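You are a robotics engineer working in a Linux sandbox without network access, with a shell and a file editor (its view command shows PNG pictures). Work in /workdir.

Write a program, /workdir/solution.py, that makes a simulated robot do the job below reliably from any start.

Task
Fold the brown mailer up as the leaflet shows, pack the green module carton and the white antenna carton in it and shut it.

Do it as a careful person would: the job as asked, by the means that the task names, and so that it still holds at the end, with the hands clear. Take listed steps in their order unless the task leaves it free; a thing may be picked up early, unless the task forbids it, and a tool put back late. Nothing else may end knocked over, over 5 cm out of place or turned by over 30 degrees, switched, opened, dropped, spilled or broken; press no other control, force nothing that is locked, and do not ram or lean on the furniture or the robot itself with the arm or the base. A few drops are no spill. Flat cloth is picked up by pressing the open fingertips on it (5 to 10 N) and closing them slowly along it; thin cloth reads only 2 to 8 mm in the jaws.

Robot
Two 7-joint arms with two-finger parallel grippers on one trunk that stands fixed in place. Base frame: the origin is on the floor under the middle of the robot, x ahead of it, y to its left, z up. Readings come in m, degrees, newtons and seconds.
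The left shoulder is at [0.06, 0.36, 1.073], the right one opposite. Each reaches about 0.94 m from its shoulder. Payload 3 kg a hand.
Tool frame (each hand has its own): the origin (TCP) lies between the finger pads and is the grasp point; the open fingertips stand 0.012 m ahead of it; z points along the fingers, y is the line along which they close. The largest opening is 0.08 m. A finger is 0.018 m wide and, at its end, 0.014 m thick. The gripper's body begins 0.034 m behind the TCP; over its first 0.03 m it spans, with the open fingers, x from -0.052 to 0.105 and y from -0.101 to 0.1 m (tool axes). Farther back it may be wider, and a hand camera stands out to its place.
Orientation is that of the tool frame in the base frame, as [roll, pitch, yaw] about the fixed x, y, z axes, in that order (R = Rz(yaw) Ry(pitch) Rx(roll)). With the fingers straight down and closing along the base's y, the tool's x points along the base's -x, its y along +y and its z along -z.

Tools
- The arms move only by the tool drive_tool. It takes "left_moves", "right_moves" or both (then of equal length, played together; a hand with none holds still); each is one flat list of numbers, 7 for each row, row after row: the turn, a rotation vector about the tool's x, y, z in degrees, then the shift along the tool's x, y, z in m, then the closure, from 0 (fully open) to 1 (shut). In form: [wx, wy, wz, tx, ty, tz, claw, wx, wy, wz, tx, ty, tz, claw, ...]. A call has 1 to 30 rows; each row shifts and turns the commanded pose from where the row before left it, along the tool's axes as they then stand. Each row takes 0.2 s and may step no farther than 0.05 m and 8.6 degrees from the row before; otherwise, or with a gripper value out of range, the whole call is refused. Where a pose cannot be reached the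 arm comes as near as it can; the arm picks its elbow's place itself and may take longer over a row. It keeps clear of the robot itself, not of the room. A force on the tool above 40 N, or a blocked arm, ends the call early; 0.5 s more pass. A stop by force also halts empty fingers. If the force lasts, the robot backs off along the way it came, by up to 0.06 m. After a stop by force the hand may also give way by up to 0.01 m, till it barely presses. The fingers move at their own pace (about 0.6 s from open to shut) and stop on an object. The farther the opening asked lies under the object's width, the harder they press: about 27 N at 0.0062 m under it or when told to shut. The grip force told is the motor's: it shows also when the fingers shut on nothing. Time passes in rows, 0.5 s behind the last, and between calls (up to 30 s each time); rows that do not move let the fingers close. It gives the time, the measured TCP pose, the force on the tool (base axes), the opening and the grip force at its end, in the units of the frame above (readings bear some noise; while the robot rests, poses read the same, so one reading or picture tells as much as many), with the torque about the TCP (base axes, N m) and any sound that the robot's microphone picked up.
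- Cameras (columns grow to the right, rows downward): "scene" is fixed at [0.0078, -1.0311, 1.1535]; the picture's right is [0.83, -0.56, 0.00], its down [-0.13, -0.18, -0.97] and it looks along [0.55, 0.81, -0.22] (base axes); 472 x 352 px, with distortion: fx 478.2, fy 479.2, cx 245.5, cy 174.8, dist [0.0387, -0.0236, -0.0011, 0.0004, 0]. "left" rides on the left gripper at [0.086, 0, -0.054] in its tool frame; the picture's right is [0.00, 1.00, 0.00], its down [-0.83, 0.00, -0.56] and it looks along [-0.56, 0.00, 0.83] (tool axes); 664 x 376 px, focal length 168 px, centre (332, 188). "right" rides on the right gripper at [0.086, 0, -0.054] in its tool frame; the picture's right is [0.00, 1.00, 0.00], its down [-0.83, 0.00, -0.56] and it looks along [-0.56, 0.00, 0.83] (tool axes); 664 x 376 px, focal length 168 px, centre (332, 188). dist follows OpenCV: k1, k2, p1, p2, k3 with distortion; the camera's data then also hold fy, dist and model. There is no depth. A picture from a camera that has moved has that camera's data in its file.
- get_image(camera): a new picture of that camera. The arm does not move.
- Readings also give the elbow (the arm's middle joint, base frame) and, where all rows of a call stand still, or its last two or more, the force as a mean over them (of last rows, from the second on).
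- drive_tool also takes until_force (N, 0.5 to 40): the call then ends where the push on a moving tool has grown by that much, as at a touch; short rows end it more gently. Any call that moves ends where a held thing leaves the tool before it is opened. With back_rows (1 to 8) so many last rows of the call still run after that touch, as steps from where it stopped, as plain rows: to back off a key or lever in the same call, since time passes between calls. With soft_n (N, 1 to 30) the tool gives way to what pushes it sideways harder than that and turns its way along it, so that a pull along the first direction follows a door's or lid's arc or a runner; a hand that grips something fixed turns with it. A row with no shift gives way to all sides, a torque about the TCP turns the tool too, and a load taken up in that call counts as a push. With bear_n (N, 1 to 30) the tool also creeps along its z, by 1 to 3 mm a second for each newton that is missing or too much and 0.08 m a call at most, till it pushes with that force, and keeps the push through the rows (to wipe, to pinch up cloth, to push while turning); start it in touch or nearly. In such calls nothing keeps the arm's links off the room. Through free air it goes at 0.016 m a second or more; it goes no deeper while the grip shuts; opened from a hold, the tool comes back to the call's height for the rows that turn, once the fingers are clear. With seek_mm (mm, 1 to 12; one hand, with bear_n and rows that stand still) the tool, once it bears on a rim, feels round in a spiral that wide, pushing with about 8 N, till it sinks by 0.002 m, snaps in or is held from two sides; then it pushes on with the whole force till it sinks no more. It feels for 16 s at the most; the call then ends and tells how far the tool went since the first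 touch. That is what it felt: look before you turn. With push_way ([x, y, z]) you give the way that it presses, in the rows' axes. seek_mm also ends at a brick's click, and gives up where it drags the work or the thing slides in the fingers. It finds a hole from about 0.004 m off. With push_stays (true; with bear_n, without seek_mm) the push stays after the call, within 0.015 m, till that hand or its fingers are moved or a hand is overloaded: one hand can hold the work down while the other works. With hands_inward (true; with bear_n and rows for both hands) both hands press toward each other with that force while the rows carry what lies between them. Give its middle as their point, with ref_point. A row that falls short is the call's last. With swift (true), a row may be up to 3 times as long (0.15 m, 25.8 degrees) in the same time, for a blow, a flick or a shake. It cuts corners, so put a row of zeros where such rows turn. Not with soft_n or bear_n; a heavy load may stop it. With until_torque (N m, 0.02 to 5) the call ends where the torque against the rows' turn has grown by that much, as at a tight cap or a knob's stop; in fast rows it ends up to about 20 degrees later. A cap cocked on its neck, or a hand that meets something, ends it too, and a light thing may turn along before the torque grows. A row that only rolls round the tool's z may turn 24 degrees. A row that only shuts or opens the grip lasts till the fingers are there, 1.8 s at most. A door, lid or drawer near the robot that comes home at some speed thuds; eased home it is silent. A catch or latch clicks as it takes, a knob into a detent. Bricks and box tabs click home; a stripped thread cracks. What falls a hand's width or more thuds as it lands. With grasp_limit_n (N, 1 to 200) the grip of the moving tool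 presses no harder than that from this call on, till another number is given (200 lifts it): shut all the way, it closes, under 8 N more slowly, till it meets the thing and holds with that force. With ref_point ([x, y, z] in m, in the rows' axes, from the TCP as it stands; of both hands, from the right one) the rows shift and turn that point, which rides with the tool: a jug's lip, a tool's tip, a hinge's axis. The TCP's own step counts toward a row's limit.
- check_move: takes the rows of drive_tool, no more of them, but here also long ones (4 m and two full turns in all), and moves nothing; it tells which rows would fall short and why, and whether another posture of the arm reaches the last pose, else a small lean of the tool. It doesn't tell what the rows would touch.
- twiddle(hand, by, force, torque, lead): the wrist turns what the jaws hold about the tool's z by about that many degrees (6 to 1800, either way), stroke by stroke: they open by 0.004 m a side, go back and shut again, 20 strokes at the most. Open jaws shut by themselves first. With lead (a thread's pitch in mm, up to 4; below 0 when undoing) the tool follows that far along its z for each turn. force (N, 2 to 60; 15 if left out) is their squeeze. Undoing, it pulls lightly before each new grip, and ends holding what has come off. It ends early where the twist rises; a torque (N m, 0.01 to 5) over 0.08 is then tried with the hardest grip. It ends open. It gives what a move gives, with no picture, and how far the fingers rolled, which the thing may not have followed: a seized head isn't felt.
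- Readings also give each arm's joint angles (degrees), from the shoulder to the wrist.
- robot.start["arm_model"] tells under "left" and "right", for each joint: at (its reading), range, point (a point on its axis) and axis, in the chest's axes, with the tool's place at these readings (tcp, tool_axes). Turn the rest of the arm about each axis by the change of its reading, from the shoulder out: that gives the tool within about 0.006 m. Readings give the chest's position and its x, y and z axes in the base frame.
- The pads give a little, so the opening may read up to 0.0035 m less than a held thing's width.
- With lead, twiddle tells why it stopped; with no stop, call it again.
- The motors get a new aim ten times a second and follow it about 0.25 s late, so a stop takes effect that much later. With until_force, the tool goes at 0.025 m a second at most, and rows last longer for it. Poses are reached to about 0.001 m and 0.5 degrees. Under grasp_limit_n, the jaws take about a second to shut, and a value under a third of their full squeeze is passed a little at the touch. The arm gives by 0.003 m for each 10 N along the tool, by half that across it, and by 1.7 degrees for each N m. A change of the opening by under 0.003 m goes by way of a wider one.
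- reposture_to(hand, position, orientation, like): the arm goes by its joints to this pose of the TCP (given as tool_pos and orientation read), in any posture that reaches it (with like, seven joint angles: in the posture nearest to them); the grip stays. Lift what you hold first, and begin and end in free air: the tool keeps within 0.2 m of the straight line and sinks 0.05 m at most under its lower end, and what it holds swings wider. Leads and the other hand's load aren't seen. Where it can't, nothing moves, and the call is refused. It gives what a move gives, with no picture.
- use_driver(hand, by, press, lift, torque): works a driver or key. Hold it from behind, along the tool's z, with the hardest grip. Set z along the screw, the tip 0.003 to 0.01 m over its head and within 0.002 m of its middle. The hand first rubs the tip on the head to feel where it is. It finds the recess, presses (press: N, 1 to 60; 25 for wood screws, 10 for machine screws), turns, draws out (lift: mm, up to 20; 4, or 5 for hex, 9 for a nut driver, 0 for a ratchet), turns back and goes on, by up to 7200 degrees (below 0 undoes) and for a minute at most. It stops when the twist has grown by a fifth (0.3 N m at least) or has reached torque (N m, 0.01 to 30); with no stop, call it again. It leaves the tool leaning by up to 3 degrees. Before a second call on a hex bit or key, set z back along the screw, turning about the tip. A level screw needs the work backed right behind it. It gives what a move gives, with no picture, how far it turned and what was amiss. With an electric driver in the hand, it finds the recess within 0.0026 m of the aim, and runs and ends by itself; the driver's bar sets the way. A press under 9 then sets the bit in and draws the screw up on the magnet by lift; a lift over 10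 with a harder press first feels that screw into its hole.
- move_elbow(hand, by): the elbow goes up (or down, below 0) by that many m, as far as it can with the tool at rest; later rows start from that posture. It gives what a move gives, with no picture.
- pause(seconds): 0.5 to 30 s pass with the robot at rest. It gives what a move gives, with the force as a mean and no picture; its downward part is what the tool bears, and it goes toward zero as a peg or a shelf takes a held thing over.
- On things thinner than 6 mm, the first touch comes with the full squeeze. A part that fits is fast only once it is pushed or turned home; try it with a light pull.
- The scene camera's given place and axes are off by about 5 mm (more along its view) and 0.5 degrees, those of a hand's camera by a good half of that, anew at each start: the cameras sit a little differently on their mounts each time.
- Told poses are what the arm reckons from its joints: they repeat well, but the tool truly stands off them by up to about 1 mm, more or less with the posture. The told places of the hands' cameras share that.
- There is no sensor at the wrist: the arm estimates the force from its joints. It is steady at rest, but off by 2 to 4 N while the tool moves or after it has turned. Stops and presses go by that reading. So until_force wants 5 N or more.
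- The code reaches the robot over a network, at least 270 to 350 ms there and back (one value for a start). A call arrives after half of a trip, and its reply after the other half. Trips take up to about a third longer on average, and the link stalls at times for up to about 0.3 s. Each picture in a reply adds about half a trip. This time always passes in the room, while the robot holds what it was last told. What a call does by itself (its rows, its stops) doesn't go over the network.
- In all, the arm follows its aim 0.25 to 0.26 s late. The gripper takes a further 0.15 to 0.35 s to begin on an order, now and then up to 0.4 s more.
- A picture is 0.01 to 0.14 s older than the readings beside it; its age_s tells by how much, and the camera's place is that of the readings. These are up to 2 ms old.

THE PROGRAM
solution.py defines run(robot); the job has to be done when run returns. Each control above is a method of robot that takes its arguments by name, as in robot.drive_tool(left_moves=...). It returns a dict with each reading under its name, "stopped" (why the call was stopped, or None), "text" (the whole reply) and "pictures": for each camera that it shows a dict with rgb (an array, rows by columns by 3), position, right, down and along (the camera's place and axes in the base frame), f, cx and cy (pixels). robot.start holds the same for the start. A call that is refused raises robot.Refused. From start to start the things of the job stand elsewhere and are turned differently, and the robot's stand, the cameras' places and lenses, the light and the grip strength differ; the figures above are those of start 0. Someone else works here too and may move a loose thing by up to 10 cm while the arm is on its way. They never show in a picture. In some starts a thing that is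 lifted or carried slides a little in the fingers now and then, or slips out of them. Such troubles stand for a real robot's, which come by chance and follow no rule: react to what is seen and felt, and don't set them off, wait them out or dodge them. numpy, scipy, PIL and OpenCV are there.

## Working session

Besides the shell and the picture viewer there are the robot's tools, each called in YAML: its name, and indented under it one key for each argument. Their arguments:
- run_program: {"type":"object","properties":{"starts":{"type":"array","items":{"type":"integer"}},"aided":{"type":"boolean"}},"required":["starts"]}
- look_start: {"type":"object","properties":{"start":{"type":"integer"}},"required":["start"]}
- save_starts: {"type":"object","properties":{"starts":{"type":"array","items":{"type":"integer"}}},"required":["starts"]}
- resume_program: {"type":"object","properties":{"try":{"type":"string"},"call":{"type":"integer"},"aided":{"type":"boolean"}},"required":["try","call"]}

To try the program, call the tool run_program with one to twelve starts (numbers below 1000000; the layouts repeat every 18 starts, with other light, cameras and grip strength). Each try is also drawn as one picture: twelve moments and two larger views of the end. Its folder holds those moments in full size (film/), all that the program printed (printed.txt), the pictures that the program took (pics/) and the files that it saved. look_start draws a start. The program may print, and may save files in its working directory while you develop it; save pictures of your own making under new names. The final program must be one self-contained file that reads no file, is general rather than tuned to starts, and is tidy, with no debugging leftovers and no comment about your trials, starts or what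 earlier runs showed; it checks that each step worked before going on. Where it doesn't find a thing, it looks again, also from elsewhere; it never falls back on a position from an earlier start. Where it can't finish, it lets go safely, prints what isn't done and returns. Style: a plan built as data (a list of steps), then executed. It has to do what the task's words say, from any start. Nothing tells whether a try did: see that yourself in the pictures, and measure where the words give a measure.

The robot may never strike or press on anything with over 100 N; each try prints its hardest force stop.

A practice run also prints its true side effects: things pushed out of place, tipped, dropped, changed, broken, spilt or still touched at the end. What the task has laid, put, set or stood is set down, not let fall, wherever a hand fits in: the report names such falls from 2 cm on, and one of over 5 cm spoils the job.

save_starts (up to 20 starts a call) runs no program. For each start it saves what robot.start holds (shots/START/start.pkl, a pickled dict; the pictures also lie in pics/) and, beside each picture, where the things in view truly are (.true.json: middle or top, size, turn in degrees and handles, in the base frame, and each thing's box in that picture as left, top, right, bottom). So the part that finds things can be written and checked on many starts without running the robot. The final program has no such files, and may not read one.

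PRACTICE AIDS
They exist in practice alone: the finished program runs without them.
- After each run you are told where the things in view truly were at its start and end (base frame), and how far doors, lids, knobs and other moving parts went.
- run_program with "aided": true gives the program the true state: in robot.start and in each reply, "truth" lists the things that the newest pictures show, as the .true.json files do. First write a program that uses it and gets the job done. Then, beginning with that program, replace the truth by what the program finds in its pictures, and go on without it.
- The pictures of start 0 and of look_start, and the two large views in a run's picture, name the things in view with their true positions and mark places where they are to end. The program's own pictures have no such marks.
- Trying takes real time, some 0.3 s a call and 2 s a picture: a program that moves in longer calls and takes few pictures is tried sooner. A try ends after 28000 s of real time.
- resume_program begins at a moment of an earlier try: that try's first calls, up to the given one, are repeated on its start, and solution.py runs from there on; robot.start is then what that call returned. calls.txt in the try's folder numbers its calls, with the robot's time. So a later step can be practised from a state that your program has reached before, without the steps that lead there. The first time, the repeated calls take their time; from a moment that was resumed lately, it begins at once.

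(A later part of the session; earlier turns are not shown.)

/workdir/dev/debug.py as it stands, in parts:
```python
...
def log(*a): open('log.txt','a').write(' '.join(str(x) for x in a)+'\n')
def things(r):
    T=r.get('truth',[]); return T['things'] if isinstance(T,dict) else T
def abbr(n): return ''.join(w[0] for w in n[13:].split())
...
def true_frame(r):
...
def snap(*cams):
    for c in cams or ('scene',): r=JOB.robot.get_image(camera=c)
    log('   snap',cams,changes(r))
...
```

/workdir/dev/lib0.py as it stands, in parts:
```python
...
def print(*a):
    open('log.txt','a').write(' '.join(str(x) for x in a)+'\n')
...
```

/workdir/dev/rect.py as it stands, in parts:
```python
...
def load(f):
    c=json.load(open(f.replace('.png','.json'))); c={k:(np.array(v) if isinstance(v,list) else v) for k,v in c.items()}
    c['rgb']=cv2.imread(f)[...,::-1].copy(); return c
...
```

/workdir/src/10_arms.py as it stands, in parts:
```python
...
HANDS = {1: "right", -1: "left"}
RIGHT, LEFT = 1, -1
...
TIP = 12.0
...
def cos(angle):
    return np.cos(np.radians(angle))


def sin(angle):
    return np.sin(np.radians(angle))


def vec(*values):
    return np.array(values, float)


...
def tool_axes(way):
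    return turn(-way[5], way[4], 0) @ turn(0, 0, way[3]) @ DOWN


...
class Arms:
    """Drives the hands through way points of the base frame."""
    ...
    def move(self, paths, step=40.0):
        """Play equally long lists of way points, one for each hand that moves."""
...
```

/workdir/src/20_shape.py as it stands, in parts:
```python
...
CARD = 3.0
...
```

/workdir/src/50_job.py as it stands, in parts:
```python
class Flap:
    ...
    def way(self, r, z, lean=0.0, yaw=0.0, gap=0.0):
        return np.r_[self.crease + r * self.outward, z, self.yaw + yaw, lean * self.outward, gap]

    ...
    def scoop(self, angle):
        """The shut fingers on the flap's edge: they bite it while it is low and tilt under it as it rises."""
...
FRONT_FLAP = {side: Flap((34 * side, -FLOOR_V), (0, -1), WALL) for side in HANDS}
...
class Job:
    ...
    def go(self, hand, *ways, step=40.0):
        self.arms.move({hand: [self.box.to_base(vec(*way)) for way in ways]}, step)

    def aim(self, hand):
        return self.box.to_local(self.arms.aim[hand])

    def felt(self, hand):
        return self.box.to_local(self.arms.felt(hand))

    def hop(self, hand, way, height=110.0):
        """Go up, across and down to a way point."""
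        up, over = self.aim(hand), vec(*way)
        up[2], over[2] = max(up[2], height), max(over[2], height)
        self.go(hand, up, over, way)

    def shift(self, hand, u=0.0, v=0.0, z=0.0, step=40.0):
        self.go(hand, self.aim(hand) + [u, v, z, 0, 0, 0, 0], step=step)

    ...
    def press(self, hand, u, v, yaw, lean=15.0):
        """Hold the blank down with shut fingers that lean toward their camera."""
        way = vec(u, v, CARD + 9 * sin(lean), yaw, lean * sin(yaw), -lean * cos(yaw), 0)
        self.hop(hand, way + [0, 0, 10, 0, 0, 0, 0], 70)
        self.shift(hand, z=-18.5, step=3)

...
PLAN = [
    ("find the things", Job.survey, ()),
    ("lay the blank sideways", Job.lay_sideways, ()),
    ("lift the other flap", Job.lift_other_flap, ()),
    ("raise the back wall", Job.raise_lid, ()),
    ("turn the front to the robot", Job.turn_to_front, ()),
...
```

```bash
cd /workdir; cat src/50_job.py; cat src/90_run.py; cat dev/debug.py; cat dev/build.py; cat dev/r.sh; ls src dev
```

```text
class Flap:
    """A flap's plane of motion: r runs outward from its crease, z up from the table."""

    def __init__(self, crease, outward, length):
        self.crease, self.outward, self.length = vec(*crease), vec(*outward), length
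        self.yaw = np.degrees(np.arctan2(outward[0], -outward[1]))

    def way(self, r, z, lean=0.0, yaw=0.0, gap=0.0):
        return np.r_[self.crease + r * self.outward, z, self.yaw + yaw, lean * self.outward, gap]

    def push(self, angle, radius, lean):
        """The shut fingers' leading corner on the flap's outside."""
        r = radius * cos(angle) + CARD / 2 * sin(angle)
        z = CARD / 2 + radius * sin(angle) - CARD / 2 * cos(angle)
        return self.way(r + 9 * cos(lean), z - 9 * sin(lean), lean)

    def scoop(self, angle):
        """The shut fingers on the flap's edge: they bite it while it is low and tilt under it as it rises."""
        height = self.length * sin(angle)
        lean = np.interp(height, [0.5, 11], [0, 28])
        bite = np.interp(height, [8, 26], [3.3, 0])
        depth = np.interp(height, [11, 26], [0, 7])
        way = self.push(angle, self.length - bite, lean)
        way[:3] -= depth * np.r_[sin(lean) * self.outward, cos(lean)]
        return way


FRONT_FLAP = {side: Flap((34 * side, -FLOOR_V), (0, -1), WALL) for side in HANDS}
BACK_FLAP = Flap((0, FLOOR_V), (0, 1), WALL)
TUCK_FLAP = Flap((0, FLOOR_V + WALL + LID), (0, 1), TUCK)


class Job:
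    def __init__(self, robot):
        self.robot = robot
        self.arms = Arms(robot)
        self.box = None
        self.lid_hand = RIGHT
        self.work_x = 470.0
        self.lifted = set()

    # Moves in the box frame.

    def go(self, hand, *ways, step=40.0):
        self.arms.move({hand: [self.box.to_base(vec(*way)) for way in ways]}, step)

    def aim(self, hand):
        return self.box.to_local(self.arms.aim[hand])

    def felt(self, hand):
        return self.box.to_local(self.arms.felt(hand))

    def hop(self, hand, way, height=110.0):
        """Go up, across and down to a way point."""
        up, over = self.aim(hand), vec(*way)
        up[2], over[2] = max(up[2], height), max(over[2], height)
        self.go(hand, up, over, way)

    def shift(self, hand, u=0.0, v=0.0, z=0.0, step=40.0):
        self.go(hand, self.aim(hand) + [u, v, z, 0, 0, 0, 0], step=step)

    def grip(self, hand, gap):
        self.arms.move({hand: [np.r_[self.arms.aim[hand][:6], gap]]})
        return self.arms.felt(hand)[6]

    def rest(self, *hands):
        """Take hands up and out to their own sides, from where their cameras see the work."""
        paths = {}
        for hand in hands:
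            up = self.arms.aim[hand].copy()
            up[2] = max(up[2], TABLE + 110)
            paths[hand] = [up, mirrored_base(hand, (self.work_x - 20, -300, TABLE + 200, 90, 0, -20, 80))]
        self.arms.move(paths)

    # Handling card.

    def press(self, hand, u, v, yaw, lean=15.0):
        """Hold the blank down with shut fingers that lean toward their camera."""
        way = vec(u, v, CARD + 9 * sin(lean), yaw, lean * sin(yaw), -lean * cos(yaw), 0)
        self.hop(hand, way + [0, 0, 10, 0, 0, 0, 0], 70)
        self.shift(hand, z=-18.5, step=3)

    def lift_edge(self, hand, flap, hold=None, top=52.0):
        """Lift a flat flap by friction on its edge, so that it stays a little off the table."""
        length = flap.length
        self.hop(hand, flap.way(length - 20, 9))
        self.go(hand, flap.way(length - 20, 0.5), step=1.2)
        table = self.felt(hand)[2] - CARD + 0.2
        self.go(hand, flap.way(length - 20, 8), flap.way(length + 15, 8), flap.way(length + 15, 3), step=8)
        if hold:
            self.press(-hand, *hold)
        z = table + 0.6
        self.go(hand, flap.way(length + 15, z), step=0.8)
        for r in np.arange(length + 13, length, -1):
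            z += 0.6 * (table - self.felt(hand)[2])
            self.go(hand, flap.way(r, max(z, table - 0.8)), step=1.5)
            met = (self.felt(hand)[:2] - flap.crease) @ flap.outward
            if met - r > 1.3:
                break
        else:
            raise Trouble("the flap's edge was not felt")
        angles = np.r_[0, span(3, top, 8)]
        radii = length - np.interp(angles, [0, 10, 30, 50], [4, 6, 6, 5])
        self.go(hand, *[flap.way(met - length + r * cos(a), table + r * sin(a)) for a, r in zip(angles, radii)], step=20)
        self.shift(hand, *(length * 0.7 * flap.outward), step=8)

    def pinch(self, hand, flap, yaw, angle):
        """Get the open jaws round a lifted flap's edge, raise it to the angle and shut them."""
        gap, depth = 36.0, 20.0

        def round_edge(at, lean):
            r = flap.length * cos(at) + CARD / 2 * sin(at) - depth * sin(lean) - gap / 2 * cos(lean)
            z = CARD / 2 * (1 - cos(at)) + flap.length * sin(at) - depth * cos(lean) + gap / 2 * sin(lean)
            return flap.way(r, z, lean, yaw, gap)

        first = np.degrees(np.arcsin(26.5 / flap.length))
        last = angle - np.degrees(np.arcsin((gap - CARD) / 2 / flap.length))
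        self.hop(hand, round_edge(first, 27) + np.r_[20 * flap.outward, 0, 0, 0, 0, 0])
        self.go(hand, *[round_edge(a, np.interp(a, [first, last], [27, 90 - angle])) for a in span(first, last)], step=4)
        if not 1.0 < self.grip(hand, 0) < 5.0:
            raise Trouble("the flap is not in the jaws")

    def drag(self, hand, goal):
        """Slide the blank by the pinched flap to the goal frame and let go."""
        held = self.aim(hand) + [0, 0, 3, 0, 0, 0, 0]
        first, last = (frame.point((0, BLANK_MIDDLE, 0)) for frame in (self.box, goal))
        path = []
        for part in np.linspace(0, 1, 25):
            heading = self.box.heading + wrap(goal.heading - self.box.heading) * np.clip(1.25 * part - 0.25, 0, 1)
            middle = first + (last - first) * min(1, 3 * part)
            origin = middle[:2] - BLANK_MIDDLE * vec(cos(heading), sin(heading))
            path.append(Frame(*origin, heading).to_base(held))
        self.arms.move({hand: path}, 12)
        self.box = goal
        self.shift(hand, z=-2)
        self.let_go(hand)

    def let_go(self, hand, gap=60.0, back=45.0):
        self.grip(hand, gap)
        way = self.arms.aim[hand].copy()
        way[:3] -= back * tool_axes(way)[:, 2]
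        self.arms.move({hand: [way]}, 15)

    # The steps.

    def survey(self):
        self.rest(LEFT, RIGHT)
        self.locate()
        self.lid_hand = RIGHT if wrap(self.box.heading) < 0 else LEFT

    def lift_front(self):
        hand = -self.lid_hand
        self.lift_edge(hand, FRONT_FLAP[hand], (24 * hand, 20, 180, 27))
        self.lifted.add("front")

    def lift_tuck(self):
        self.lift_edge(self.lid_hand, TUCK_FLAP, (0, FLOOR_V + WALL + 40, 0, 27))
        self.lifted.add("tuck")

    def lay_sideways(self):
        side = self.lid_hand
        if abs(wrap(self.box.heading)) < 90:
            self.lift_front()
            hand, flap, yaw, angle = -side, FRONT_FLAP[-side], -90 * side, 62
        else:
            self.lift_tuck()
            hand, flap, yaw, angle = side, TUCK_FLAP, 90 * side, 62
        self.pinch(hand, flap, yaw, angle)
        self.rest(-hand)
        self.drag(hand, Frame(self.work_x, BLANK_MIDDLE * side, -90 * side))
        self.rest(hand)
        self.locate()

    def lift_other_flap(self):
        self.lift_tuck() if "front" in self.lifted else self.lift_front()
        self.rest(LEFT, RIGHT)
        self.locate()

    def raise_lid(self):
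        hand = self.lid_hand
        self.press(-hand, 0, -46, 0, lean=20)
        self.pinch(hand, TUCK_FLAP, 90 * hand, 75)
        start = self.aim(hand)
        reach = np.hypot(start[1] - TUCK_FLAP.crease[1], start[2] - CARD / 2)

        def carried(angle):
            lean = np.interp(angle, [0, 30, 60, 112], [15, 15, 0, -22])
            r = (WALL + LID) * cos(angle) + reach * sin(lean)
            z = CARD / 2 + (WALL + LID) * sin(angle) + reach * cos(lean)
            return BACK_FLAP.way(r, z, lean, 90 * hand)

        self.go(hand, *map(carried, span(0, 100)), step=16)
        self.go(hand, *map(carried, span(100, 50)), step=16)
        self.let_go(hand)
        self.rest(LEFT, RIGHT)
        self.locate()

    def crease_back_wall(self):
        hand = self.lid_hand

        def pushing(angle):
            return BACK_FLAP.push(angle, np.interp(angle, [55, 75], [60, 52]),
                                  np.interp(angle, [55, 75, 110, 165], [48, 48, 25, 0]))

        self.go(hand, BACK_FLAP.way(230, 220, 30), BACK_FLAP.way(210, 60, 48), pushing(55) + [0, 50, 0, 0, 0, 0, 0])
        self.go(hand, *map(pushing, span(55, 108)), step=4)
        self.shift(-hand, z=15, step=8)
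        self.shift(-hand, v=-60, z=50)
        self.rest(-hand)
        self.go(hand, *map(pushing, span(108, 171)), step=4)
        self.robot.pause(seconds=20)
        self.go(hand, *map(pushing, span(171, 80)), step=5)
        self.shift(hand, v=60, z=20)
        self.rest(hand)
        self.locate()

    def turn_to_front(self):
        hand = -self.lid_hand
        self.pinch(hand, FRONT_FLAP[hand], 90 * hand, 90)
        self.drag(hand, Frame(self.work_x, 0, 0))
        self.rest(hand)
        self.locate()


def mirrored_base(hand, way):
    return vec(*way) * [1, hand, 1, hand, 1, hand, 1]


PLAN = [
    ("find the things", Job.survey, ()),
    ("lay the blank sideways", Job.lay_sideways, ()),
    ("lift the other flap", Job.lift_other_flap, ()),
    ("raise the back wall", Job.raise_lid, ()),
    ("turn the front to the robot", Job.turn_to_front, ()),
]


def run(robot):
    job = Job(robot)
    for name, step, arguments in PLAN:
        step(job, *arguments)


# ---- development wrapper ----
import pickle, base64, traceback
np.set_printoptions(precision=1,suppress=True,linewidth=200)
def log(*a): open('log.txt','a').write(' '.join(str(x) for x in a)+'\n')
def things(r):
    T=r.get('truth',[]); return T['things'] if isinstance(T,dict) else T
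def abbr(n): return ''.join(w[0] for w in n[13:].split())
_last={}
def changes(r,full=False):
    out=[]
    for t in things(r):
        if t['name']=='brown mailer': k,v='box',(*[round(x*1000) for x in t['centre']],round(wrap(t['yaw']+90)),t['tilt'])
        elif t['name'].startswith('brown mailer') and 'now' in t: k,v=abbr(t['name']),round(t['now'])
        elif 'carton' in t['name'] and 'centre' in t: k,v=t['name'][0].upper(),(*[round(x*1000) for x in t['centre']],round(t['yaw']),t['tilt'])
        else: continue
        if (full and v) or np.abs(np.array(_last.get(k,0))-v).max()>1: out.append('%s=%s'%(k,str(v).replace(' ',''))); _last[k]=v
    return ' '.join(sorted(out))
_drive=Arms.drive
def drive(s,paths):
    try: _drive(s,paths)
    finally:
        B=JOB.box or Frame(0,0,90); o=[]
        for h,ws in paths.items():
            c=B.to_local(ws[-1]); e=B.to_local(s.felt(h))-c
            o+=[HANDS[h][0].upper(),' '.join('%d'%round(x) for x in c)]+(['err',e[:6] if abs(e[3:6]).max()>1.2 else e[:3]] if abs(e[:6]).max()>1.2 else [])+(['w%.1f'%(e[6]+c[6])] if abs(e[6])>.6 else [])
            if JOINTS: o+=[[round(x) for x in s.reading[HANDS[h]+'_joint angles']]]
        log(s.reading['t'],*o,'|',changes(s.reading),*[l for l in s.reading['text'].split('\n') if 'sound' in l])
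Arms.drive=drive
PIV={'back wall':(0,61.5),'front wall':(0,-61.5),'left outer wall':(-98.3,0),'right outer wall':(98.3,0)}
def true_frame(r):
    p=[];q=[]
    for t in things(r):
        if not t['name'].startswith('brown mailer'): continue
        n=t['name'][13:]
        if n=='':
            c=complex(*t['centre'][:2])*1000; p+=[-50,50]; q+=[c+k*np.exp(1j*np.radians(t['yaw'])) for k in (-50,50)]
        if n in PIV: p.append(complex(*PIV[n])); q.append(complex(*t['pivot'][:2])*1000)
    if len(p)<2: return None
    p=np.array(p);q=np.array(q); r=((q-q.mean())*np.conj(p-p.mean())).sum(); r/=abs(r); o=q.mean()-r*p.mean()
    return Frame(o.real,o.imag,wrap(np.degrees(np.angle(r))+90))
def true_locate(s,*a,**k):
    for c in ('left','right','scene'):
        r=s.robot.get_image(camera=c); s.box=true_frame(r) or s.box
    log('   pose',s.box.origin,round(s.box.heading,1),changes(r,True))
if not hasattr(Job,'locate') or TRUTH: Job.locate=true_locate
def snap(*cams):
    for c in cams or ('scene',): r=JOB.robot.get_image(camera=c)
    log('   snap',cams,changes(r))
def run(robot):
    global JOB
    JOB=job=Job(robot)
    if STATE:
        st=pickle.loads(base64.b64decode(STATE)); job.arms.aim=st.pop('aim')
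        job.__dict__.update({k:(Frame(*v[1:]) if isinstance(v,tuple) and v[:1]==('Frame',) else v) for k,v in st.items()})
    for i,(name,step,args) in enumerate(PLAN+[('end',lambda j:0,())]):
        if i<FIRST: continue
        st={k:(('Frame',*v.origin[:2],v.heading) if isinstance(v,Frame) else v) for k,v in job.__dict__.items() if k not in('robot','arms')}
        t=robot.pause(seconds=.5)['t']; st['aim']=job.arms.aim
        pickle.dump((t,pickle.dumps(st)),open('state_%d.pkl'%i,'wb')); log('STEP',i,name,args,t)
        if i>LAST: break
        try: step(job,*args)
        except Exception as e:
            log('FAIL',repr(e) if isinstance(e,Trouble) else traceback.format_exc(),[[round(x) for x in job.arms.reading[n+'_joint angles']] for n in ('left','right')]); snap('left','right','scene'); return
#!/usr/bin/env python3
# build.py [final] [from=RUN:STEP] [last=N] [truth=1] [joints=1]
import sys,glob,pickle,base64,os
os.chdir('/workdir')
o=dict(a.split('=') for a in sys.argv[1:] if '=' in a)
s=''.join(open(f).read() for f in sorted(glob.glob('src/*.py')))
if 'final' not in sys.argv:
    state='';first=0
    if 'from' in o:
        r,first=o['from'].split(':'); run=sorted(glob.glob('runs/'+r+'*'))[-1]
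        t,b=pickle.load(open(run+'/state_%s.pkl'%first,'rb')); state=base64.b64encode(b).decode()
        print('resume',run[5:],[l.split()[0] for l in open(run+'/calls.txt') if 'pause' in l and abs(float(l.split()[1])-t)<.26])
        first=o.get('first',first)
    s+='\nSTATE=%r;FIRST=%s;LAST=%s;TRUTH=%s;JOINTS=%s\n'%(state,first,o.get('last',99),o.get('truth',0),o.get('joints',0))+open('dev/debug.py').read()
open('solution.py','w').write(s); compile(s,'solution.py','exec')
#!/bin/bash
# show last run's log and montage
cd /workdir; R=$(ls runs | tail -1); date +%T; echo $R; tail -n ${N:-60} runs/$R/log.txt | cut -c1-${C:-330}; [ -n "$1" ] && python3 dev/mont.py $R "$@"
dev:
build.py
core.py
debug.py
lib0.py
mont.py
r.sh
rect.py

src:
10_arms.py
20_shape.py
50_job.py
90_run.py
```

View /workdir/start0/pics/000_scene.png

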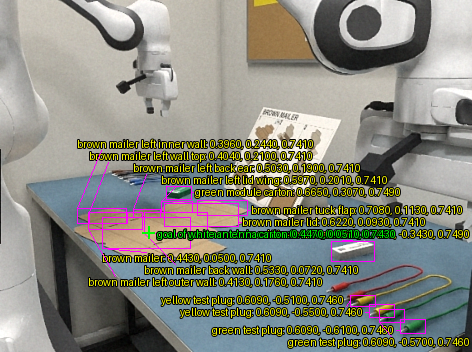

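View /workdir/pics/leaf.png

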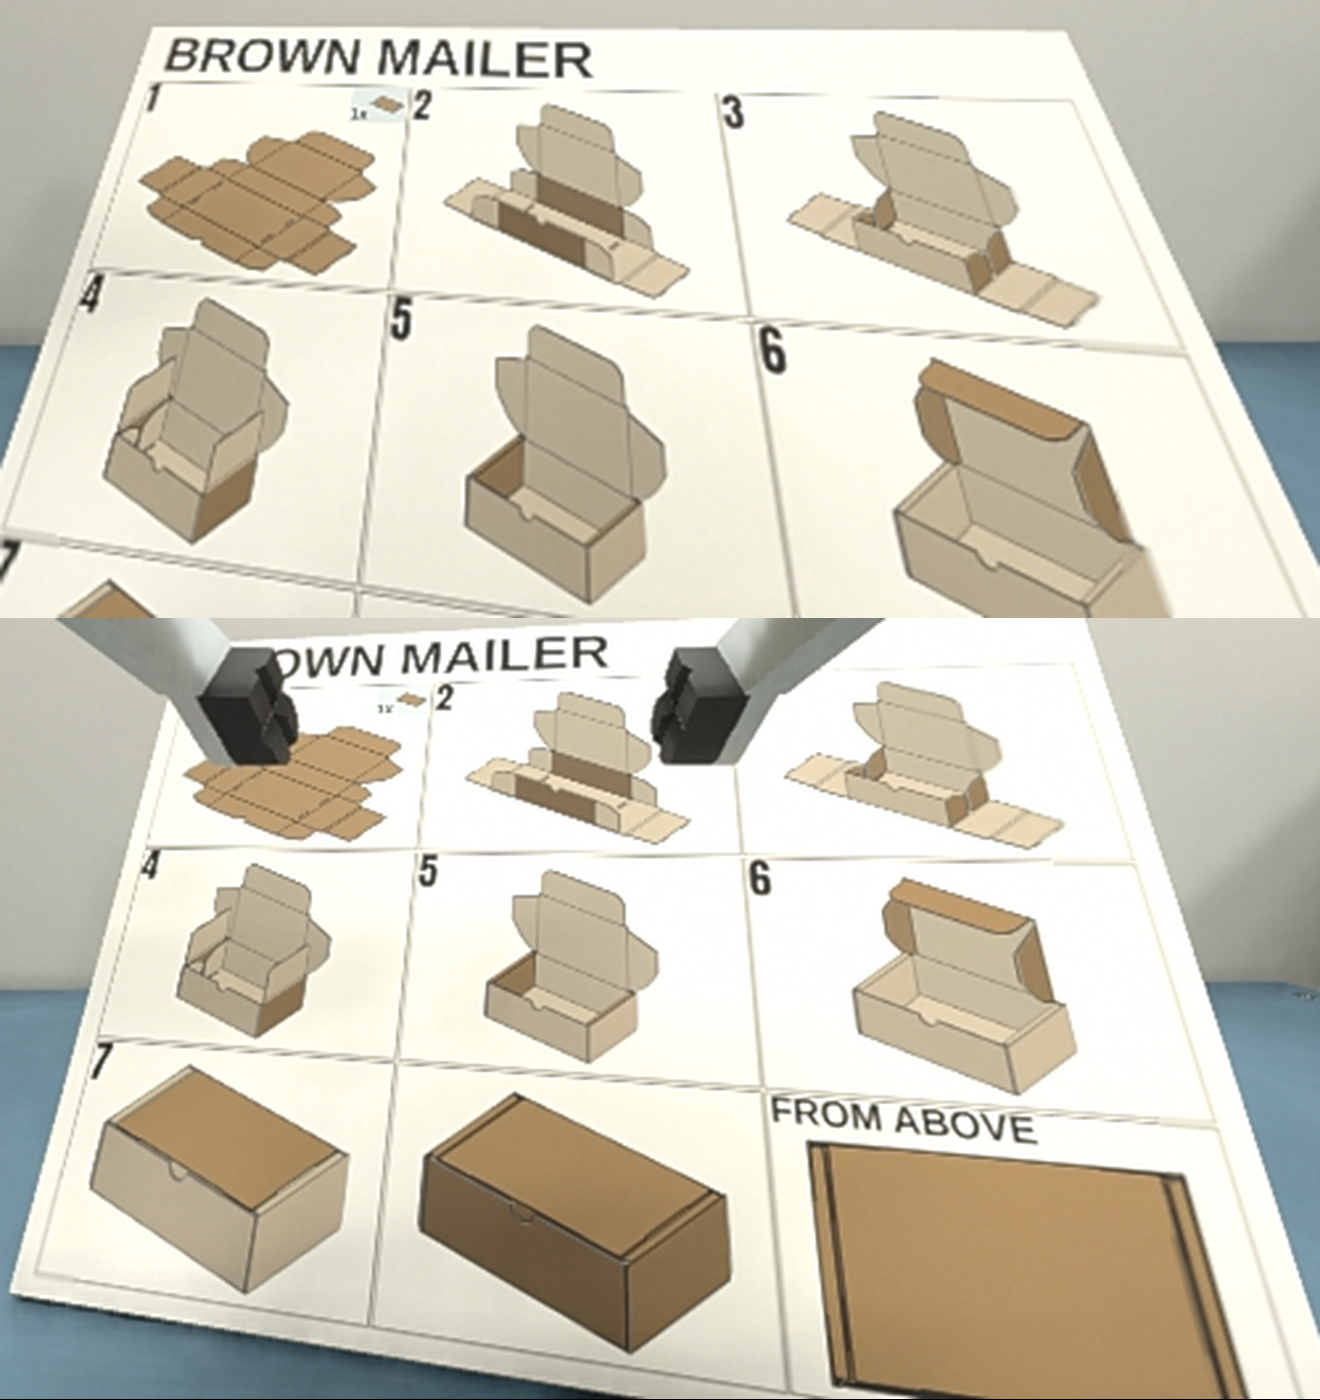

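View /workdir/pics/rect.png

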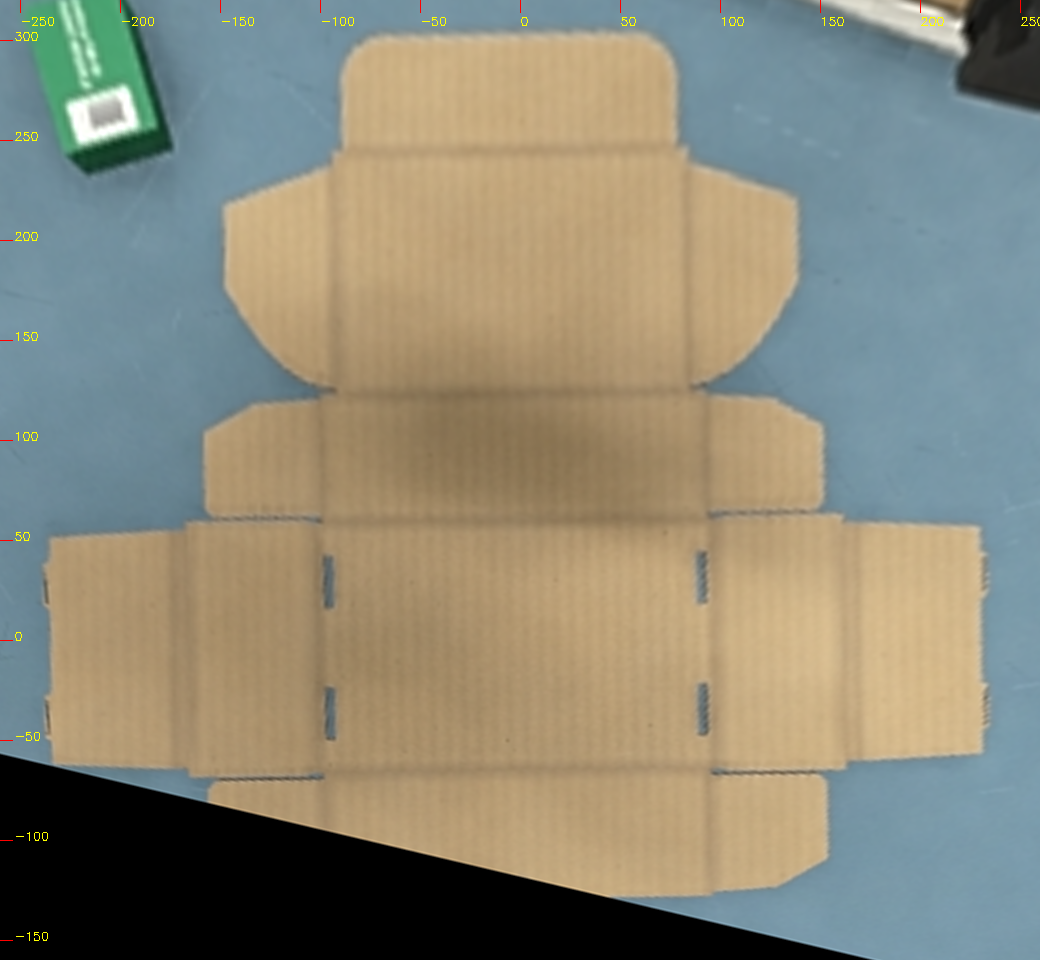

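```bash
cd /workdir; cat dev/mont.py dev/rect.py; ls runs | tail -5; ls runs/026*; cat runs/026*/log.txt | tail -22 | cut -c1-250; python3 -c "
import pickle
s=pickle.load(open('shots/0/start.pkl','rb'))
print(s.keys()); import pprint; pprint.pprint(s['arm_model'],width=200,compact=True)"
```

```text
import sys,glob
from PIL import Image,ImageDraw
# usage: mont.py run_prefix [pattern] [from] [to] [cols] [scale]
run=sorted(glob.glob('/workdir/runs/'+sys.argv[1]+'*'))[-1]
pat=sys.argv[2] if len(sys.argv)>2 else ''
fs=[f for f in sorted(glob.glob(run+'/pics/*.png'),key=lambda f:int(f.split('/')[-1].split('_')[0])) if any(p in f.split('/')[-1] for p in pat.split(',')) and not f.split('/')[-1].startswith('000')]
a=int(sys.argv[3]) if len(sys.argv)>3 else 0
b=int(sys.argv[4]) if len(sys.argv)>4 else 999
cols=int(sys.argv[5]) if len(sys.argv)>5 else 2
sc=float(sys.argv[6]) if len(sys.argv)>6 else 1
print(len(fs)); fs=fs[a:b]
ims=[]
for f in fs:
    im=Image.open(f).convert('RGB')
    if 'scene' not in f: im=im.rotate(180)
    im=im.resize((int(im.width*sc),int(im.height*sc)),Image.LANCZOS)
    ImageDraw.Draw(im).text((3,3),f.split('/')[-1],fill=(255,0,0)); ims.append(im)
W=max(i.width for i in ims);H=max(i.height for i in ims)
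M=Image.new('RGB',(W*cols,H*((len(ims)+cols-1)//cols)))
for i,im in enumerate(ims): M.paste(im,((i%cols)*W,(i//cols)*H))
M.save('/workdir/pics/m.png')
import numpy as np, cv2, json
def load(f):
    c=json.load(open(f.replace('.png','.json'))); c={k:(np.array(v) if isinstance(v,list) else v) for k,v in c.items()}
    c['rgb']=cv2.imread(f)[...,::-1].copy(); return c
def proj(c,P):
    d=P-c['position']; x=d@c['right'];y=d@c['down'];z=d@c['along']
    z=np.where(z>1e-3,z,1e-3)
    x=x/z;y=y/z
    if 'dist' in c:
        k1,k2,p1,p2,k3=c['dist']; r=x*x+y*y; q=1+k1*r+k2*r*r+k3*r**3
        x,y=x*q+2*p1*x*y+p2*(r+2*x*x),y*q+p1*(r+2*y*y)+2*p2*x*y
    return np.stack([c['cx']+c['f']*x,c['cy']+c.get('fy',c['f'])*y],-1)
022_start0
023_start0
024_start0
025_start0
026_start0
calls.txt
film
film.png
log.txt
pics
printed.txt
solution.py
state_1.pkl
24.5 L 24 20 17 -180 0 27 0 [30, 36, 4, 115, 22, 51, -150] | 
26.7 L 24 20 -1 -180 0 27 0 err [ 0.4 -0.   8.3] [29, 37, 4, 114, 22, 50, -151] | 
28.1 R 34 -139 1 0 0 0 0 [22, 27, 22, 144, -46, 14, 74] | 
29.3 R 34 -137 1 0 0 0 0 err [-0.1 -1.2  0.3] [22, 28, 22, 144, -46, 14, 74] | 
30.3 R 34 -136 0 0 0 0 0 [22, 28, 22, 144, -46, 14, 74] | 
31.3 R 34 -135 1 0 0 0 0 [22, 28, 22, 144, -46, 14, 74] | 
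32.3 R 34 -134 1 0 0 0 0 [22, 28, 22, 144, -45, 14, 73] | 
33.3 R 34 -133 1 0 0 0 0 [22, 28, 22, 144, -45, 14, 73] | 
34.3 R 34 -132 1 0 0 0 0 err [-0.3 -1.5 -0.4] [22, 28, 22, 144, -45, 14, 73] | 
36.9 R 34 -106 46 0 0 0 0 err [ 0.  -4.8  1.7] [12, 22, 33, 144, -34, 21, 62] | box=(445,50,741,14,0) fw=47
39.0 R 34 -150 46 0 0 0 0 [15, 19, 32, 150, -35, 17, 66] | fw=19
43.8 R 34 -114 17 90 0 -27 36 [11, 29, 36, 142, -112, 31, 46] | 
47.6 R 34 -80 37 90 0 -28 36 err [-0.6 -2.1 -0.4] w37.0 [10, 27, 35, 140, -108, 28, 39] | fw=43
49.0 R 34 -80 37 90 0 -28 0 err [-0.7 -0.9  1.3] w2.8 [10, 26, 36, 140, -109, 28, 40] | fw=60
53.2 L -242 65 200 -103 -19 5 80 [15, -15, -13, 156, 26, 41, -107] | 
59.6 R 194 17 40 167 27 -6 0 w2.8 [-13, 47, 29, 106, -165, -28, -6] | box=(472,-52,742,90,1)
60.6 R 34 -80 38 90 0 -28 0 w2.8 [-13, 47, 29, 106, -165, -28, -6] | 
62.4 R 34 -80 38 90 0 -28 60 [-13, 47, 29, 107, -165, -27, -6] | box=(472,-40,742,90,0) fw=33
63.8 R 34 -101 77 90 0 -28 60 [-10, 39, 21, 111, -151, -32, -19] | 
64.8 R -20 -245 200 0 0 -20 80 err [ 52.9 144.3 -98.5  89.9  -0.6  -8.2] w59.6 [-18, 38, 32, 110, -163, -33, -6] | 
FAIL Trouble('right hand out of reach, approached as far as the arm can: row 1 (row 1: joint 5, 6 at its end (1 is at the shoulder); short by 0.008 m and 0.0 degrees)') [[16, -15, -13, 156, 26, 41, -107], [-18, 38, 32, 110, -163, -33, -6]]
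   snap ('left', 'right', 'scene') 
dict_keys(['stopped', 'text', 't', 'left_tool_pos', 'left_orientation', 'left_force', 'left_torque', 'left_grip_width', 'left_gripper_force', 'left_joint angles', 'left_elbow', 'right_tool_pos', 'right_orientation', 'right_force', 'right_torque', 'right_grip_width', 'right_gripper_force', 'right_joint angles', 'right_elbow', 'chest position', 'chest axes', 'pictures', 'arm_model'])
{'left': {'at': [10.26, -1.39, 6.48, 127.97, 0.23, 53.41, 16.75],
          'axis': [[0.0, 0.0, -1.0], [0.178, 0.984, 0.0], [0.0239, -0.0043, -0.9997], [0.2879, 0.9577, 0.0027], [-0.7694, 0.2296, 0.596], [0.2857, 0.9583, -0.0004], [0.0001, 0.0004, 1.0]],
          'point': [[0.06, 0.36, 0.0], [0.06, 0.36, 0.0], [0.0524, 0.3614, 0.3159], [0.1314, 0.3376, 0.3179], [0.4739, 0.2351, 0.1553], [0.4739, 0.2351, 0.1553], [0.5582, 0.2099, 0.0483]],
          'range': [[-164.0, 164.0], [-99.0, 99.0], [-164.0, 164.0], [6.0, 174.0], [-164.0, 164.0], [-33.0, 179.0], [-209.0, 119.0]],
          'slides': [False, False, False, False, False, False, False],
          'tcp': [0.5582, 0.2099, -0.0517],
          'tool_axes': [[-1.0, -0.0027, 0.0001], [-0.0027, 1.0, -0.0004], [-0.0001, -0.0004, -1.0]]},
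 'right': {'at': [-38.7, 5.26, -1.95, 126.5, 0.2, 48.11, -40.75],
           'axis': [[0.0, 0.0, 1.0], [0.6253, 0.7804, 0.0], [0.0715, -0.0573, 0.9958], [0.6514, 0.7587, -0.0031], [0.5647, -0.4875, -0.6659], [0.6532, 0.7572, -0.0005], [0.0015, -0.0019, -1.0]],
           'point': [[0.06, -0.36, 0.0], [0.06, -0.36, 0.0], [0.0826, -0.3781, 0.3147], [0.1449, -0.4316, 0.3071], [0.4036, -0.6545, 0.1129], [0.4036, -0.6545, 0.1129], [0.4704, -0.7122, 0.0061]],
           'range': [[-164.0, 164.0], [-99.0, 99.0], [-164.0, 164.0], [6.0, 174.0], [-164.0, 164.0], [-33.0, 179.0], [-209.0, 119.0]],
           'slides': [False, False, False, False, False, False, False],
           'tcp': [0.4705, -0.7124, -0.0939],
           'tool_axes': [[-1.0, 0.0005, -0.0015], [0.0005, 1.0, -0.0019], [0.0015, -0.0019, -1.0]]}}
```

```bash
cd /workdir; python3 - <<'E'
import re
p='src/10_arms.py'; s=open(p).read()
s=s.rstrip('\n')+'''

    def reposture(self, hand, way, like):
        """Go by the joints to a way point in free air, unless the arm already stands much like that."""
        name = HANDS[hand]
        there = np.linalg.norm(self.aim[hand][:3] - way[:3]) < 1
        if there and np.abs(vec(*self.reading[name + "_joint angles"]) - like).max() < 15:
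            return
        axes = tool_axes(way)
        self.reading = self.robot.reposture_to(
            hand=name, position=((way[:3] - TIP * axes[:, 2]) / 1000).tolist(), like=list(like),
            orientation=Rotation.from_matrix(axes).as_euler("xyz", degrees=True).tolist())
        self.aim[hand] = np.r_[way[:6], self.aim[hand][6]]


'''
open(p,'w').write(s)
p='src/50_job.py'; s=open(p).read()
s=s.replace('''        self.arms.move(paths)

    # Handling''','''        self.arms.move(paths)
        for hand in hands:
            self.arms.reposture(hand, paths[hand][-1], REST_POSTURE)

    # Handling''')
s=s.replace("FRONT_FLAP = {","REST_POSTURE = (10, -15, -8, 156, 26, 41, -107)\nFRONT_FLAP = {")
s=s.replace("-90 * side, 62","-90 * side, 90").replace("90 * side, 62","90 * side, 90")
s=re.sub(r"    def scoop.*?return way\n\n","",s,flags=re.S)
open(p,'w').write(s)
p='dev/debug.py'; s=open(p).read()
s=s.replace("PIV=","""_rep=Arms.reposture
def rep(s,h,w,l):
    t=s.reading['t']; _rep(s,h,w,l)
    if s.reading['t']>t: log(s.reading['t'],'reposture',h,(s.felt(h)-s.aim[h])[:6],[round(x) for x in s.reading[HANDS[h]+'_joint angles']])
Arms.reposture=rep
PIV=""")
open(p,'w').write(s)
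E
python3 dev/build.py from=018:1 joints=1
```

```text
resume 018_start0 ['7']
```

resume_program:
  try: "018_start0"
  call: 7
  aided: true

```text
start 0: the program ran to its end; ended at 51 s after 21 calls; force stops 0; side effects: trial box is still touched; picture: runs/027_start0/film.png
truly, at the start (base frame, m): brown mailer middle [0.443, 0.05, 0.741], turned -77.0 degrees; green module carton middle [0.665, 0.307, 0.749], turned -151.0 degrees; brown mailer inside top [0.447, 0.051, 0.743], turned -77.0 degrees; white antenna carton middle [0.76, -0.343, 0.749], turned 175.0 degrees; brown mailer left lid wing middle [0.597, 0.201, 0.741], turned to 0.0 degrees (shut 90.0, open 0.0); brown mailer left back ear middle [0.503, 0.19, 0.741], turned to 0.0 degrees (shut 90.0, open 0.0); green test plug middle [0.609, -0.61, 0.746], turned 90.0 degrees; green test plug middle [0.609, -0.57, 0.746], turned 90.0 degrees; brown mailer lid middle [0.622, 0.093, 0.741], turned to -0.0 degrees (shut 90.0, open 0.0); brown mailer back wall middle [0.533, 0.072, 0.741], turned to -0.0 degrees (shut 90.0, open 0.0); brown mailer left outer wall middle [0.413, 0.176, 0.741], turned to 0.0 degrees (shut 90.0, open 0.0); yellow test plug middle [0.609, -0.55, 0.746], turned 90.0 degrees; brown mailer left wall top middle [0.404, 0.21, 0.741], turned to 0.0 degrees (shut 90.0, open 0.0); brown mailer left inner wall middle [0.396, 0.244, 0.741], turned to 0.0 degrees (shut 90.0, open 0.0); brown mailer tuck flap middle [0.708, 0.113, 0.741], turned to -0.0 degrees (shut 90.0, open 0.0); yellow test plug middle [0.609, -0.51, 0.746], turned 90.0 degrees
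truly, at the end (base frame, m): brown mailer middle [0.445, 0.05, 0.741], turned -76.0 degrees; brown mailer inside top [0.449, 0.051, 0.743], turned -76.0 degrees; white antenna carton middle [0.76, -0.343, 0.749], turned 175.0 degrees; brown mailer front wall middle [0.355, 0.028, 0.742], turned to 0.0 degrees (shut 90.0, open 0.0); brown mailer back wall middle [0.536, 0.072, 0.742], turned to 0.1 degrees (shut 90.0, open 0.0); brown mailer right front ear middle [0.385, -0.091, 0.742], turned to 0.0 degrees (shut 90.0, open 0.0); brown mailer right outer wall middle [0.476, -0.077, 0.742], turned to 0.2 degrees (shut 90.0, open 0.0); brown mailer right back ear middle [0.563, -0.048, 0.742], turned to 0.0 degrees (shut 90.0, open 0.0); brown mailer right wall top middle [0.484, -0.11, 0.742], turned to -0.0 degrees (shut 90.0, open 0.0); brown mailer left outer wall middle [0.415, 0.176, 0.742], turned to 0.1 degrees (shut 90.0, open 0.0); brown mailer lid middle [0.624, 0.093, 0.742], turned to -0.1 degrees (shut 90.0, open 0.0); brown mailer left front ear middle [0.327, 0.147, 0.742], turned to 0.0 degrees (shut 90.0, open 0.0); brown mailer left back ear middle [0.506, 0.19, 0.742], turned to 0.1 degrees (shut 90.0, open 0.0); brown mailer right inner wall middle [0.492, -0.144, 0.742], turned to -0.0 degrees (shut 90.0, open 0.0); brown mailer right lid wing middle [0.651, -0.014, 0.742], turned to 0.0 degrees (shut 90.0, open 0.0); brown mailer left wall top middle [0.407, 0.21, 0.742], turned to -0.0 degrees (shut 90.0, open 0.0)
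truly, parts that move: brown mailer left lid wing turns from 90 (shut) to 0 (open) degrees: 0 at the start, 0 to 0 on the way, 0 at the end; brown mailer left back ear turns from 90 (shut) to 0 (open) degrees: 0 at the start, 0 to 0.1 on the way, 0.1 at the end; brown mailer lid turns from 90 (shut) to 0 (open) degrees: -0 at the start, -0.1 to -0 on the way, -0.1 at the end; brown mailer back wall turns from 90 (shut) to 0 (open) degrees: -0 at the start, -0 to 0.1 on the way, 0.1 at the end; brown mailer left outer wall turns from 90 (shut) to 0 (open) degrees: 0 at the start, 0 to 0.1 on the way, 0.1 at the end; brown mailer left wall top turns from 90 (shut) to 0 (open) degrees: 0 at the start, 0 to 0 on the way, -0 at the end; brown mailer left inner wall turns from 90 (shut) to 0 (open) degrees: 0 at the start, 0 to 0 on the way, -0 at the end; brown mailer tuck flap turns from 90 (shut) to 0 (open) degrees: -0 at the start, -0 to -0 on the way, -0 at the end
```

```bash
cd /workdir; N=60 dev/r.sh
```

```text
01:46:49
027_start0
STEP 1 lay the blank sideways () 11.5
15.7 R 34 -104 9 0 0 0 0 [19, 28, 25, 140, -41, 18, 67] | G=(665,307,749,-151,0) W=(760,-343,749,175,0) box=(443,50,741,13,0)
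18.1 R 34 -104 1 0 0 0 0 err [ 0.3 -0.5  2.8] [19, 30, 24, 140, -43, 17, 69] | 
20.4 R 34 -139 3 0 0 0 0 [22, 27, 23, 145, -46, 14, 74] | 
24.6 L 24 20 17 -180 0 27 0 err [ 1.4 -0.1  0. ] [30, 36, 4, 115, 22, 51, -150] | 
26.8 L 24 20 -1 -180 0 27 0 err [ 1.1 -0.3  8.2] [29, 37, 4, 114, 22, 50, -151] | 
28.2 R 34 -139 1 0 0 0 0 [22, 28, 22, 144, -46, 14, 74] | 
29.4 R 34 -137 1 0 0 0 0 [22, 28, 22, 144, -46, 14, 74] | 
30.5 R 34 -136 1 0 0 0 0 [22, 28, 22, 144, -46, 14, 73] | 
31.5 R 34 -135 1 0 0 0 0 [22, 28, 23, 144, -45, 14, 73] | 
32.5 R 34 -134 1 0 0 0 0 [22, 28, 23, 144, -45, 15, 73] | 
33.5 R 34 -133 0 0 0 0 0 [22, 28, 23, 144, -45, 15, 73] | 
34.5 R 34 -132 0 0 0 0 0 err [-0.2 -1.5 -0.4] [22, 28, 23, 144, -45, 15, 73] | 
37.1 R 34 -106 46 0 0 0 0 [13, 22, 32, 143, -34, 21, 62] | box=(445,50,741,14,0)
39.1 R 34 -150 46 0 0 0 0 [15, 19, 33, 150, -35, 18, 66] | 
43.9 R 34 -114 17 90 0 -27 36 [11, 29, 36, 142, -112, 31, 46] | 
49.7 R 34 -61 41 90 0 0 36 err [ -1.5 -13.2   0.1   0.    0.1  -6.5] [-1, 31, 43, 138, -63, 26, -8] | 
FAIL Trouble('a hand was held back') [[28, 39, 5, 112, 23, 53, -152], [-1, 31, 43, 138, -63, 26, -8]]
   snap ('left', 'right', 'scene') 
```

```bash
cd /workdir; for r in 022 023 024 025; do echo == $r; grep -v "^[0-9.]* L" runs/${r}*/log.txt | grep -E "fw|FAIL|err \[.*-[2-9]" | cut -c1-130 | head -24; done; grep -n "def lift_edge" -A28 runs/024*/solution.py | tail -12
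```

```text
== 022
36.0 R 34 -131 1 0 0 0 0 err [-0.5 -2.2 -0.2] | W=(760,-343,749,175,0) box=(443,50,741,13,0)
37.0 R 34 -130 1 0 0 0 0 err [-0.4 -3.1 -0.2] | 
38.0 R 34 -128 1 0 0 0 0 err [ 0.  -4.2 -0.1] | 
39.0 R 34 -128 2 0 0 0 0 err [-0.  -4.  -0.9] | 
40.0 R 34 -128 3 0 0 0 0 err [ 0.  -3.5 -0.7] | 
41.0 R 34 -128 4 0 0 0 0 err [ 0.2 -3.4 -1.5] | 
42.0 R 34 -128 5 0 0 0 0 err [ 0.5 -3.5 -1.3] | 
43.0 R 34 -128 6 0 0 0 0 err [ 0.7 -3.4 -1.5] | box=(445,50,742,14,1)
44.0 R 34 -128 8 0 0 0 0 err [ 0.2 -3.4 -1.7] | fw=2
45.0 R 34 -128 10 0 0 0 0 err [ 0.2 -3.5 -2. ] | bw=2
46.0 R 34 -127 14 0 0 0 0 err [-0.1 -3.9 -1.6] | box=(445,50,744,13,3)
47.0 R 34 -125 20 0 0 0 0 err [ 0.3 -4.4 -2. ] | box=(446,50,746,13,4) bw=4
48.0 R 34 -123 26 0 0 0 0 err [ 0.6 -5.4 -1.7] | box=(446,50,748,14,6) bw=6 fw=5
49.0 R 34 -120 32 0 0 0 0 err [ 0.4 -5.9 -2.3] | box=(448,51,749,13,7) fw=7
50.0 R 34 -120 32 0 0 0 0 err [ 0.4 -5.9 -2.3] | 
51.0 R 34 -120 32 0 0 0 0 err [ 0.4 -5.9 -2.3] | 
52.0 R 34 -121 32 0 0 0 0 err [ 0.5 -4.8 -1.3] | 
53.0 R 34 -122 32 0 0 0 0 err [ 0.5 -3.9 -1.4] | 
54.1 R 34 -123 32 0 0 0 0 err [ 0.5 -2.9 -1.3] | 
56.1 R 34 -125 32 0 0 0 0 | box=(447,50,741,14,0) bw=0 fw=0
== 023
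20.9 R 36 0 -1 90 0 0 0 err [-2.   1.1  4.2] | box=(443,48,741,14,0)
54.8 R 36 0 -1 90 0 0 60 err [-2.8  1.1  4.3] | 
58.0 R 42 0 -1 90 0 0 60 err [-2.7  0.8  4.2] | box=(445,39,741,14,0)
61.2 R 48 0 -1 90 0 0 60 err [-2.3  1.   4.2] | 
70.0 R 36 0 -1 90 0 0 60 err [-2.5  1.6  4.1] | 
72.8 R 48 0 -1 90 0 0 60 err [-2.5  1.4  4.1] | box=(446,35,741,15,0)
== 024
FAIL Trouble('the flap is not in the jaws') [[29, 36, 5, 116, 22, 49, -151], [106, 39, -54, 149, -33, -17, -6]]
== 025
36.6 R 34 -130 0 0 0 0 0 err [-0.5 -3.3  0.3] | G=(665,307,749,-151,0) W=(760,-343,749,175,0) box=(443,50,741,13,0)
37.6 R 34 -130 1 0 0 -3 0 err [-0.5 -3.2 -0.3] | 
38.6 R 34 -130 2 0 0 -8 0 err [-0.3 -2.8 -0.5] | fw=2
40.6 R 34 -130 3 0 0 -15 0 err [-0.4 -2.5 -0.6] | fw=4
43.2 R 34 -129 5 0 0 -21 0 | box=(445,50,741,14,0) fw=1
246-        else:
247-            raise Trouble("the flap's edge was not felt")
248-        flap = Flap(flap.crease + (met - 9 - length) * flap.outward, flap.outward, length)
249-        angles = np.degrees(np.arcsin(vec(0, 1.5, 3.5, 6, 8.5, 11, 15) / length))
250-        self.go(hand, *map(flap.scoop, np.r_[angles, span(angles[-1], top, 4)[1:]]), step=6)
251-        return flap
252-
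253-    def lower(self, hand, flap, top):
254-        """Let a scooped flap sink to where it stays."""
255-        self.go(hand, *map(flap.scoop, span(top, 24)), step=6)
256-        self.shift(hand, *(15 * flap.outward))
257-
```

```bash
cd /workdir; python3 - <<'E'
p='dev/build.py'; s=open(p).read()
s=s.replace("+open('dev/debug.py').read()","+open('dev/debug.py').read()+(open('dev/exp.py').read() if 'exp' in sys.argv else '')")
open(p,'w').write(s)
p='dev/debug.py'; s=open(p).read()
s=s.replace("        log(s.reading['t'],*o,","        if not QUIET[0]: log(s.reading['t'],*o,").replace("_drive=Arms.drive","QUIET=[0]\ndef tr(k,r=None):\n    for t in things(r or JOB.arms.reading):\n        if t['name'].startswith('brown mailer') and abbr(t['name'])==k: return t\n_drive=Arms.drive")
open(p,'w').write(s)
E
cat > dev/exp.py <<'E'
def exp(s):
    hand=RIGHT; flap=FRONT_FLAP[1]; L=flap.length; QUIET[0]=1
    s.hop(hand, flap.way(L - 20, 9)); s.go(hand, flap.way(L - 20, 0.5), step=1.2)
    table = s.felt(hand)[2] - CARD + 0.2
    s.go(hand, flap.way(L - 20, 8), flap.way(L + 15, 8), flap.way(L + 15, 3), step=8)
    snap('right'); log('table',table)
    for name,bite,dwell,lean,yaw,dz in [('A',4,0,0,0,0),('A',4,0,0,0,-.6),('B',4,2,0,0,0),('B',4,2,0,0,-.6),('D',3,2,0,0,0),('E',6,2,0,0,0),('G',4,2,-4,0,0),('G',4,0,-4,0,0),('G',4,2,-8,0,0),('H',4,2,-2,30,0),('I',4,2,2,0,0),('A',4,0,0,0,0),('B',4,2,0,0,0),('B',4,2,0,0,.6)]:
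        s.box=true_frame(s.arms.reading) or s.box
        if name in 'ADH' and dz==0:
            if s.aim(LEFT)[2]<20: s.shift(LEFT,z=15)
            s.press(LEFT,24,20,180,27)
        off=9*cos(yaw)+14*sin(yaw); z0=table+9*abs(sin(lean))
        W=lambda r,z: flap.way(r+off,z,lean,yaw)
        s.go(hand,W(L+8,12),W(L+5,4),step=8)
        z=z0+.6; s.go(hand,W(L+5,z),step=.8)
        for r in np.arange(L+3,L-8,-1):
            z += 0.6 * (z0 - s.felt(hand)[2]); z=max(z,z0-.8)
            s.go(hand,W(r,z),step=1.5)
            met=(s.felt(hand)[:2]-flap.crease)@flap.outward-off
            if met-r>1.3: break
        zf=s.felt(hand)[2]-z0
        ws=[W(met-bite,z+dz)]*(1+dwell)+[W(met-bite-.5,z+3),W(met-bite-2,z+11)]
        s.go(hand,*ws,step=20)
        o=[]
        for k in range(2):
            f=s.felt(hand); e=f-s.aim(hand)
            o+=['z %.1f err'%(f[2]-z0),e[1:3],'fw',tr('fw')['now'],'tilt',tr('')['tilt']]
            s.arms.reading=s.robot.pause(seconds=1)
        log(name,bite,dwell,lean,yaw,dz,'met %.1f zc %.1f zf %.1f'%(met-L,z-z0,zf),*o)
        s.go(hand,W(met+8,z+11))
PLAN[1:]=[('exp',exp,())]
E
python3 dev/build.py from=018:1 exp
```

```text
resume 018_start0 ['7']
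```

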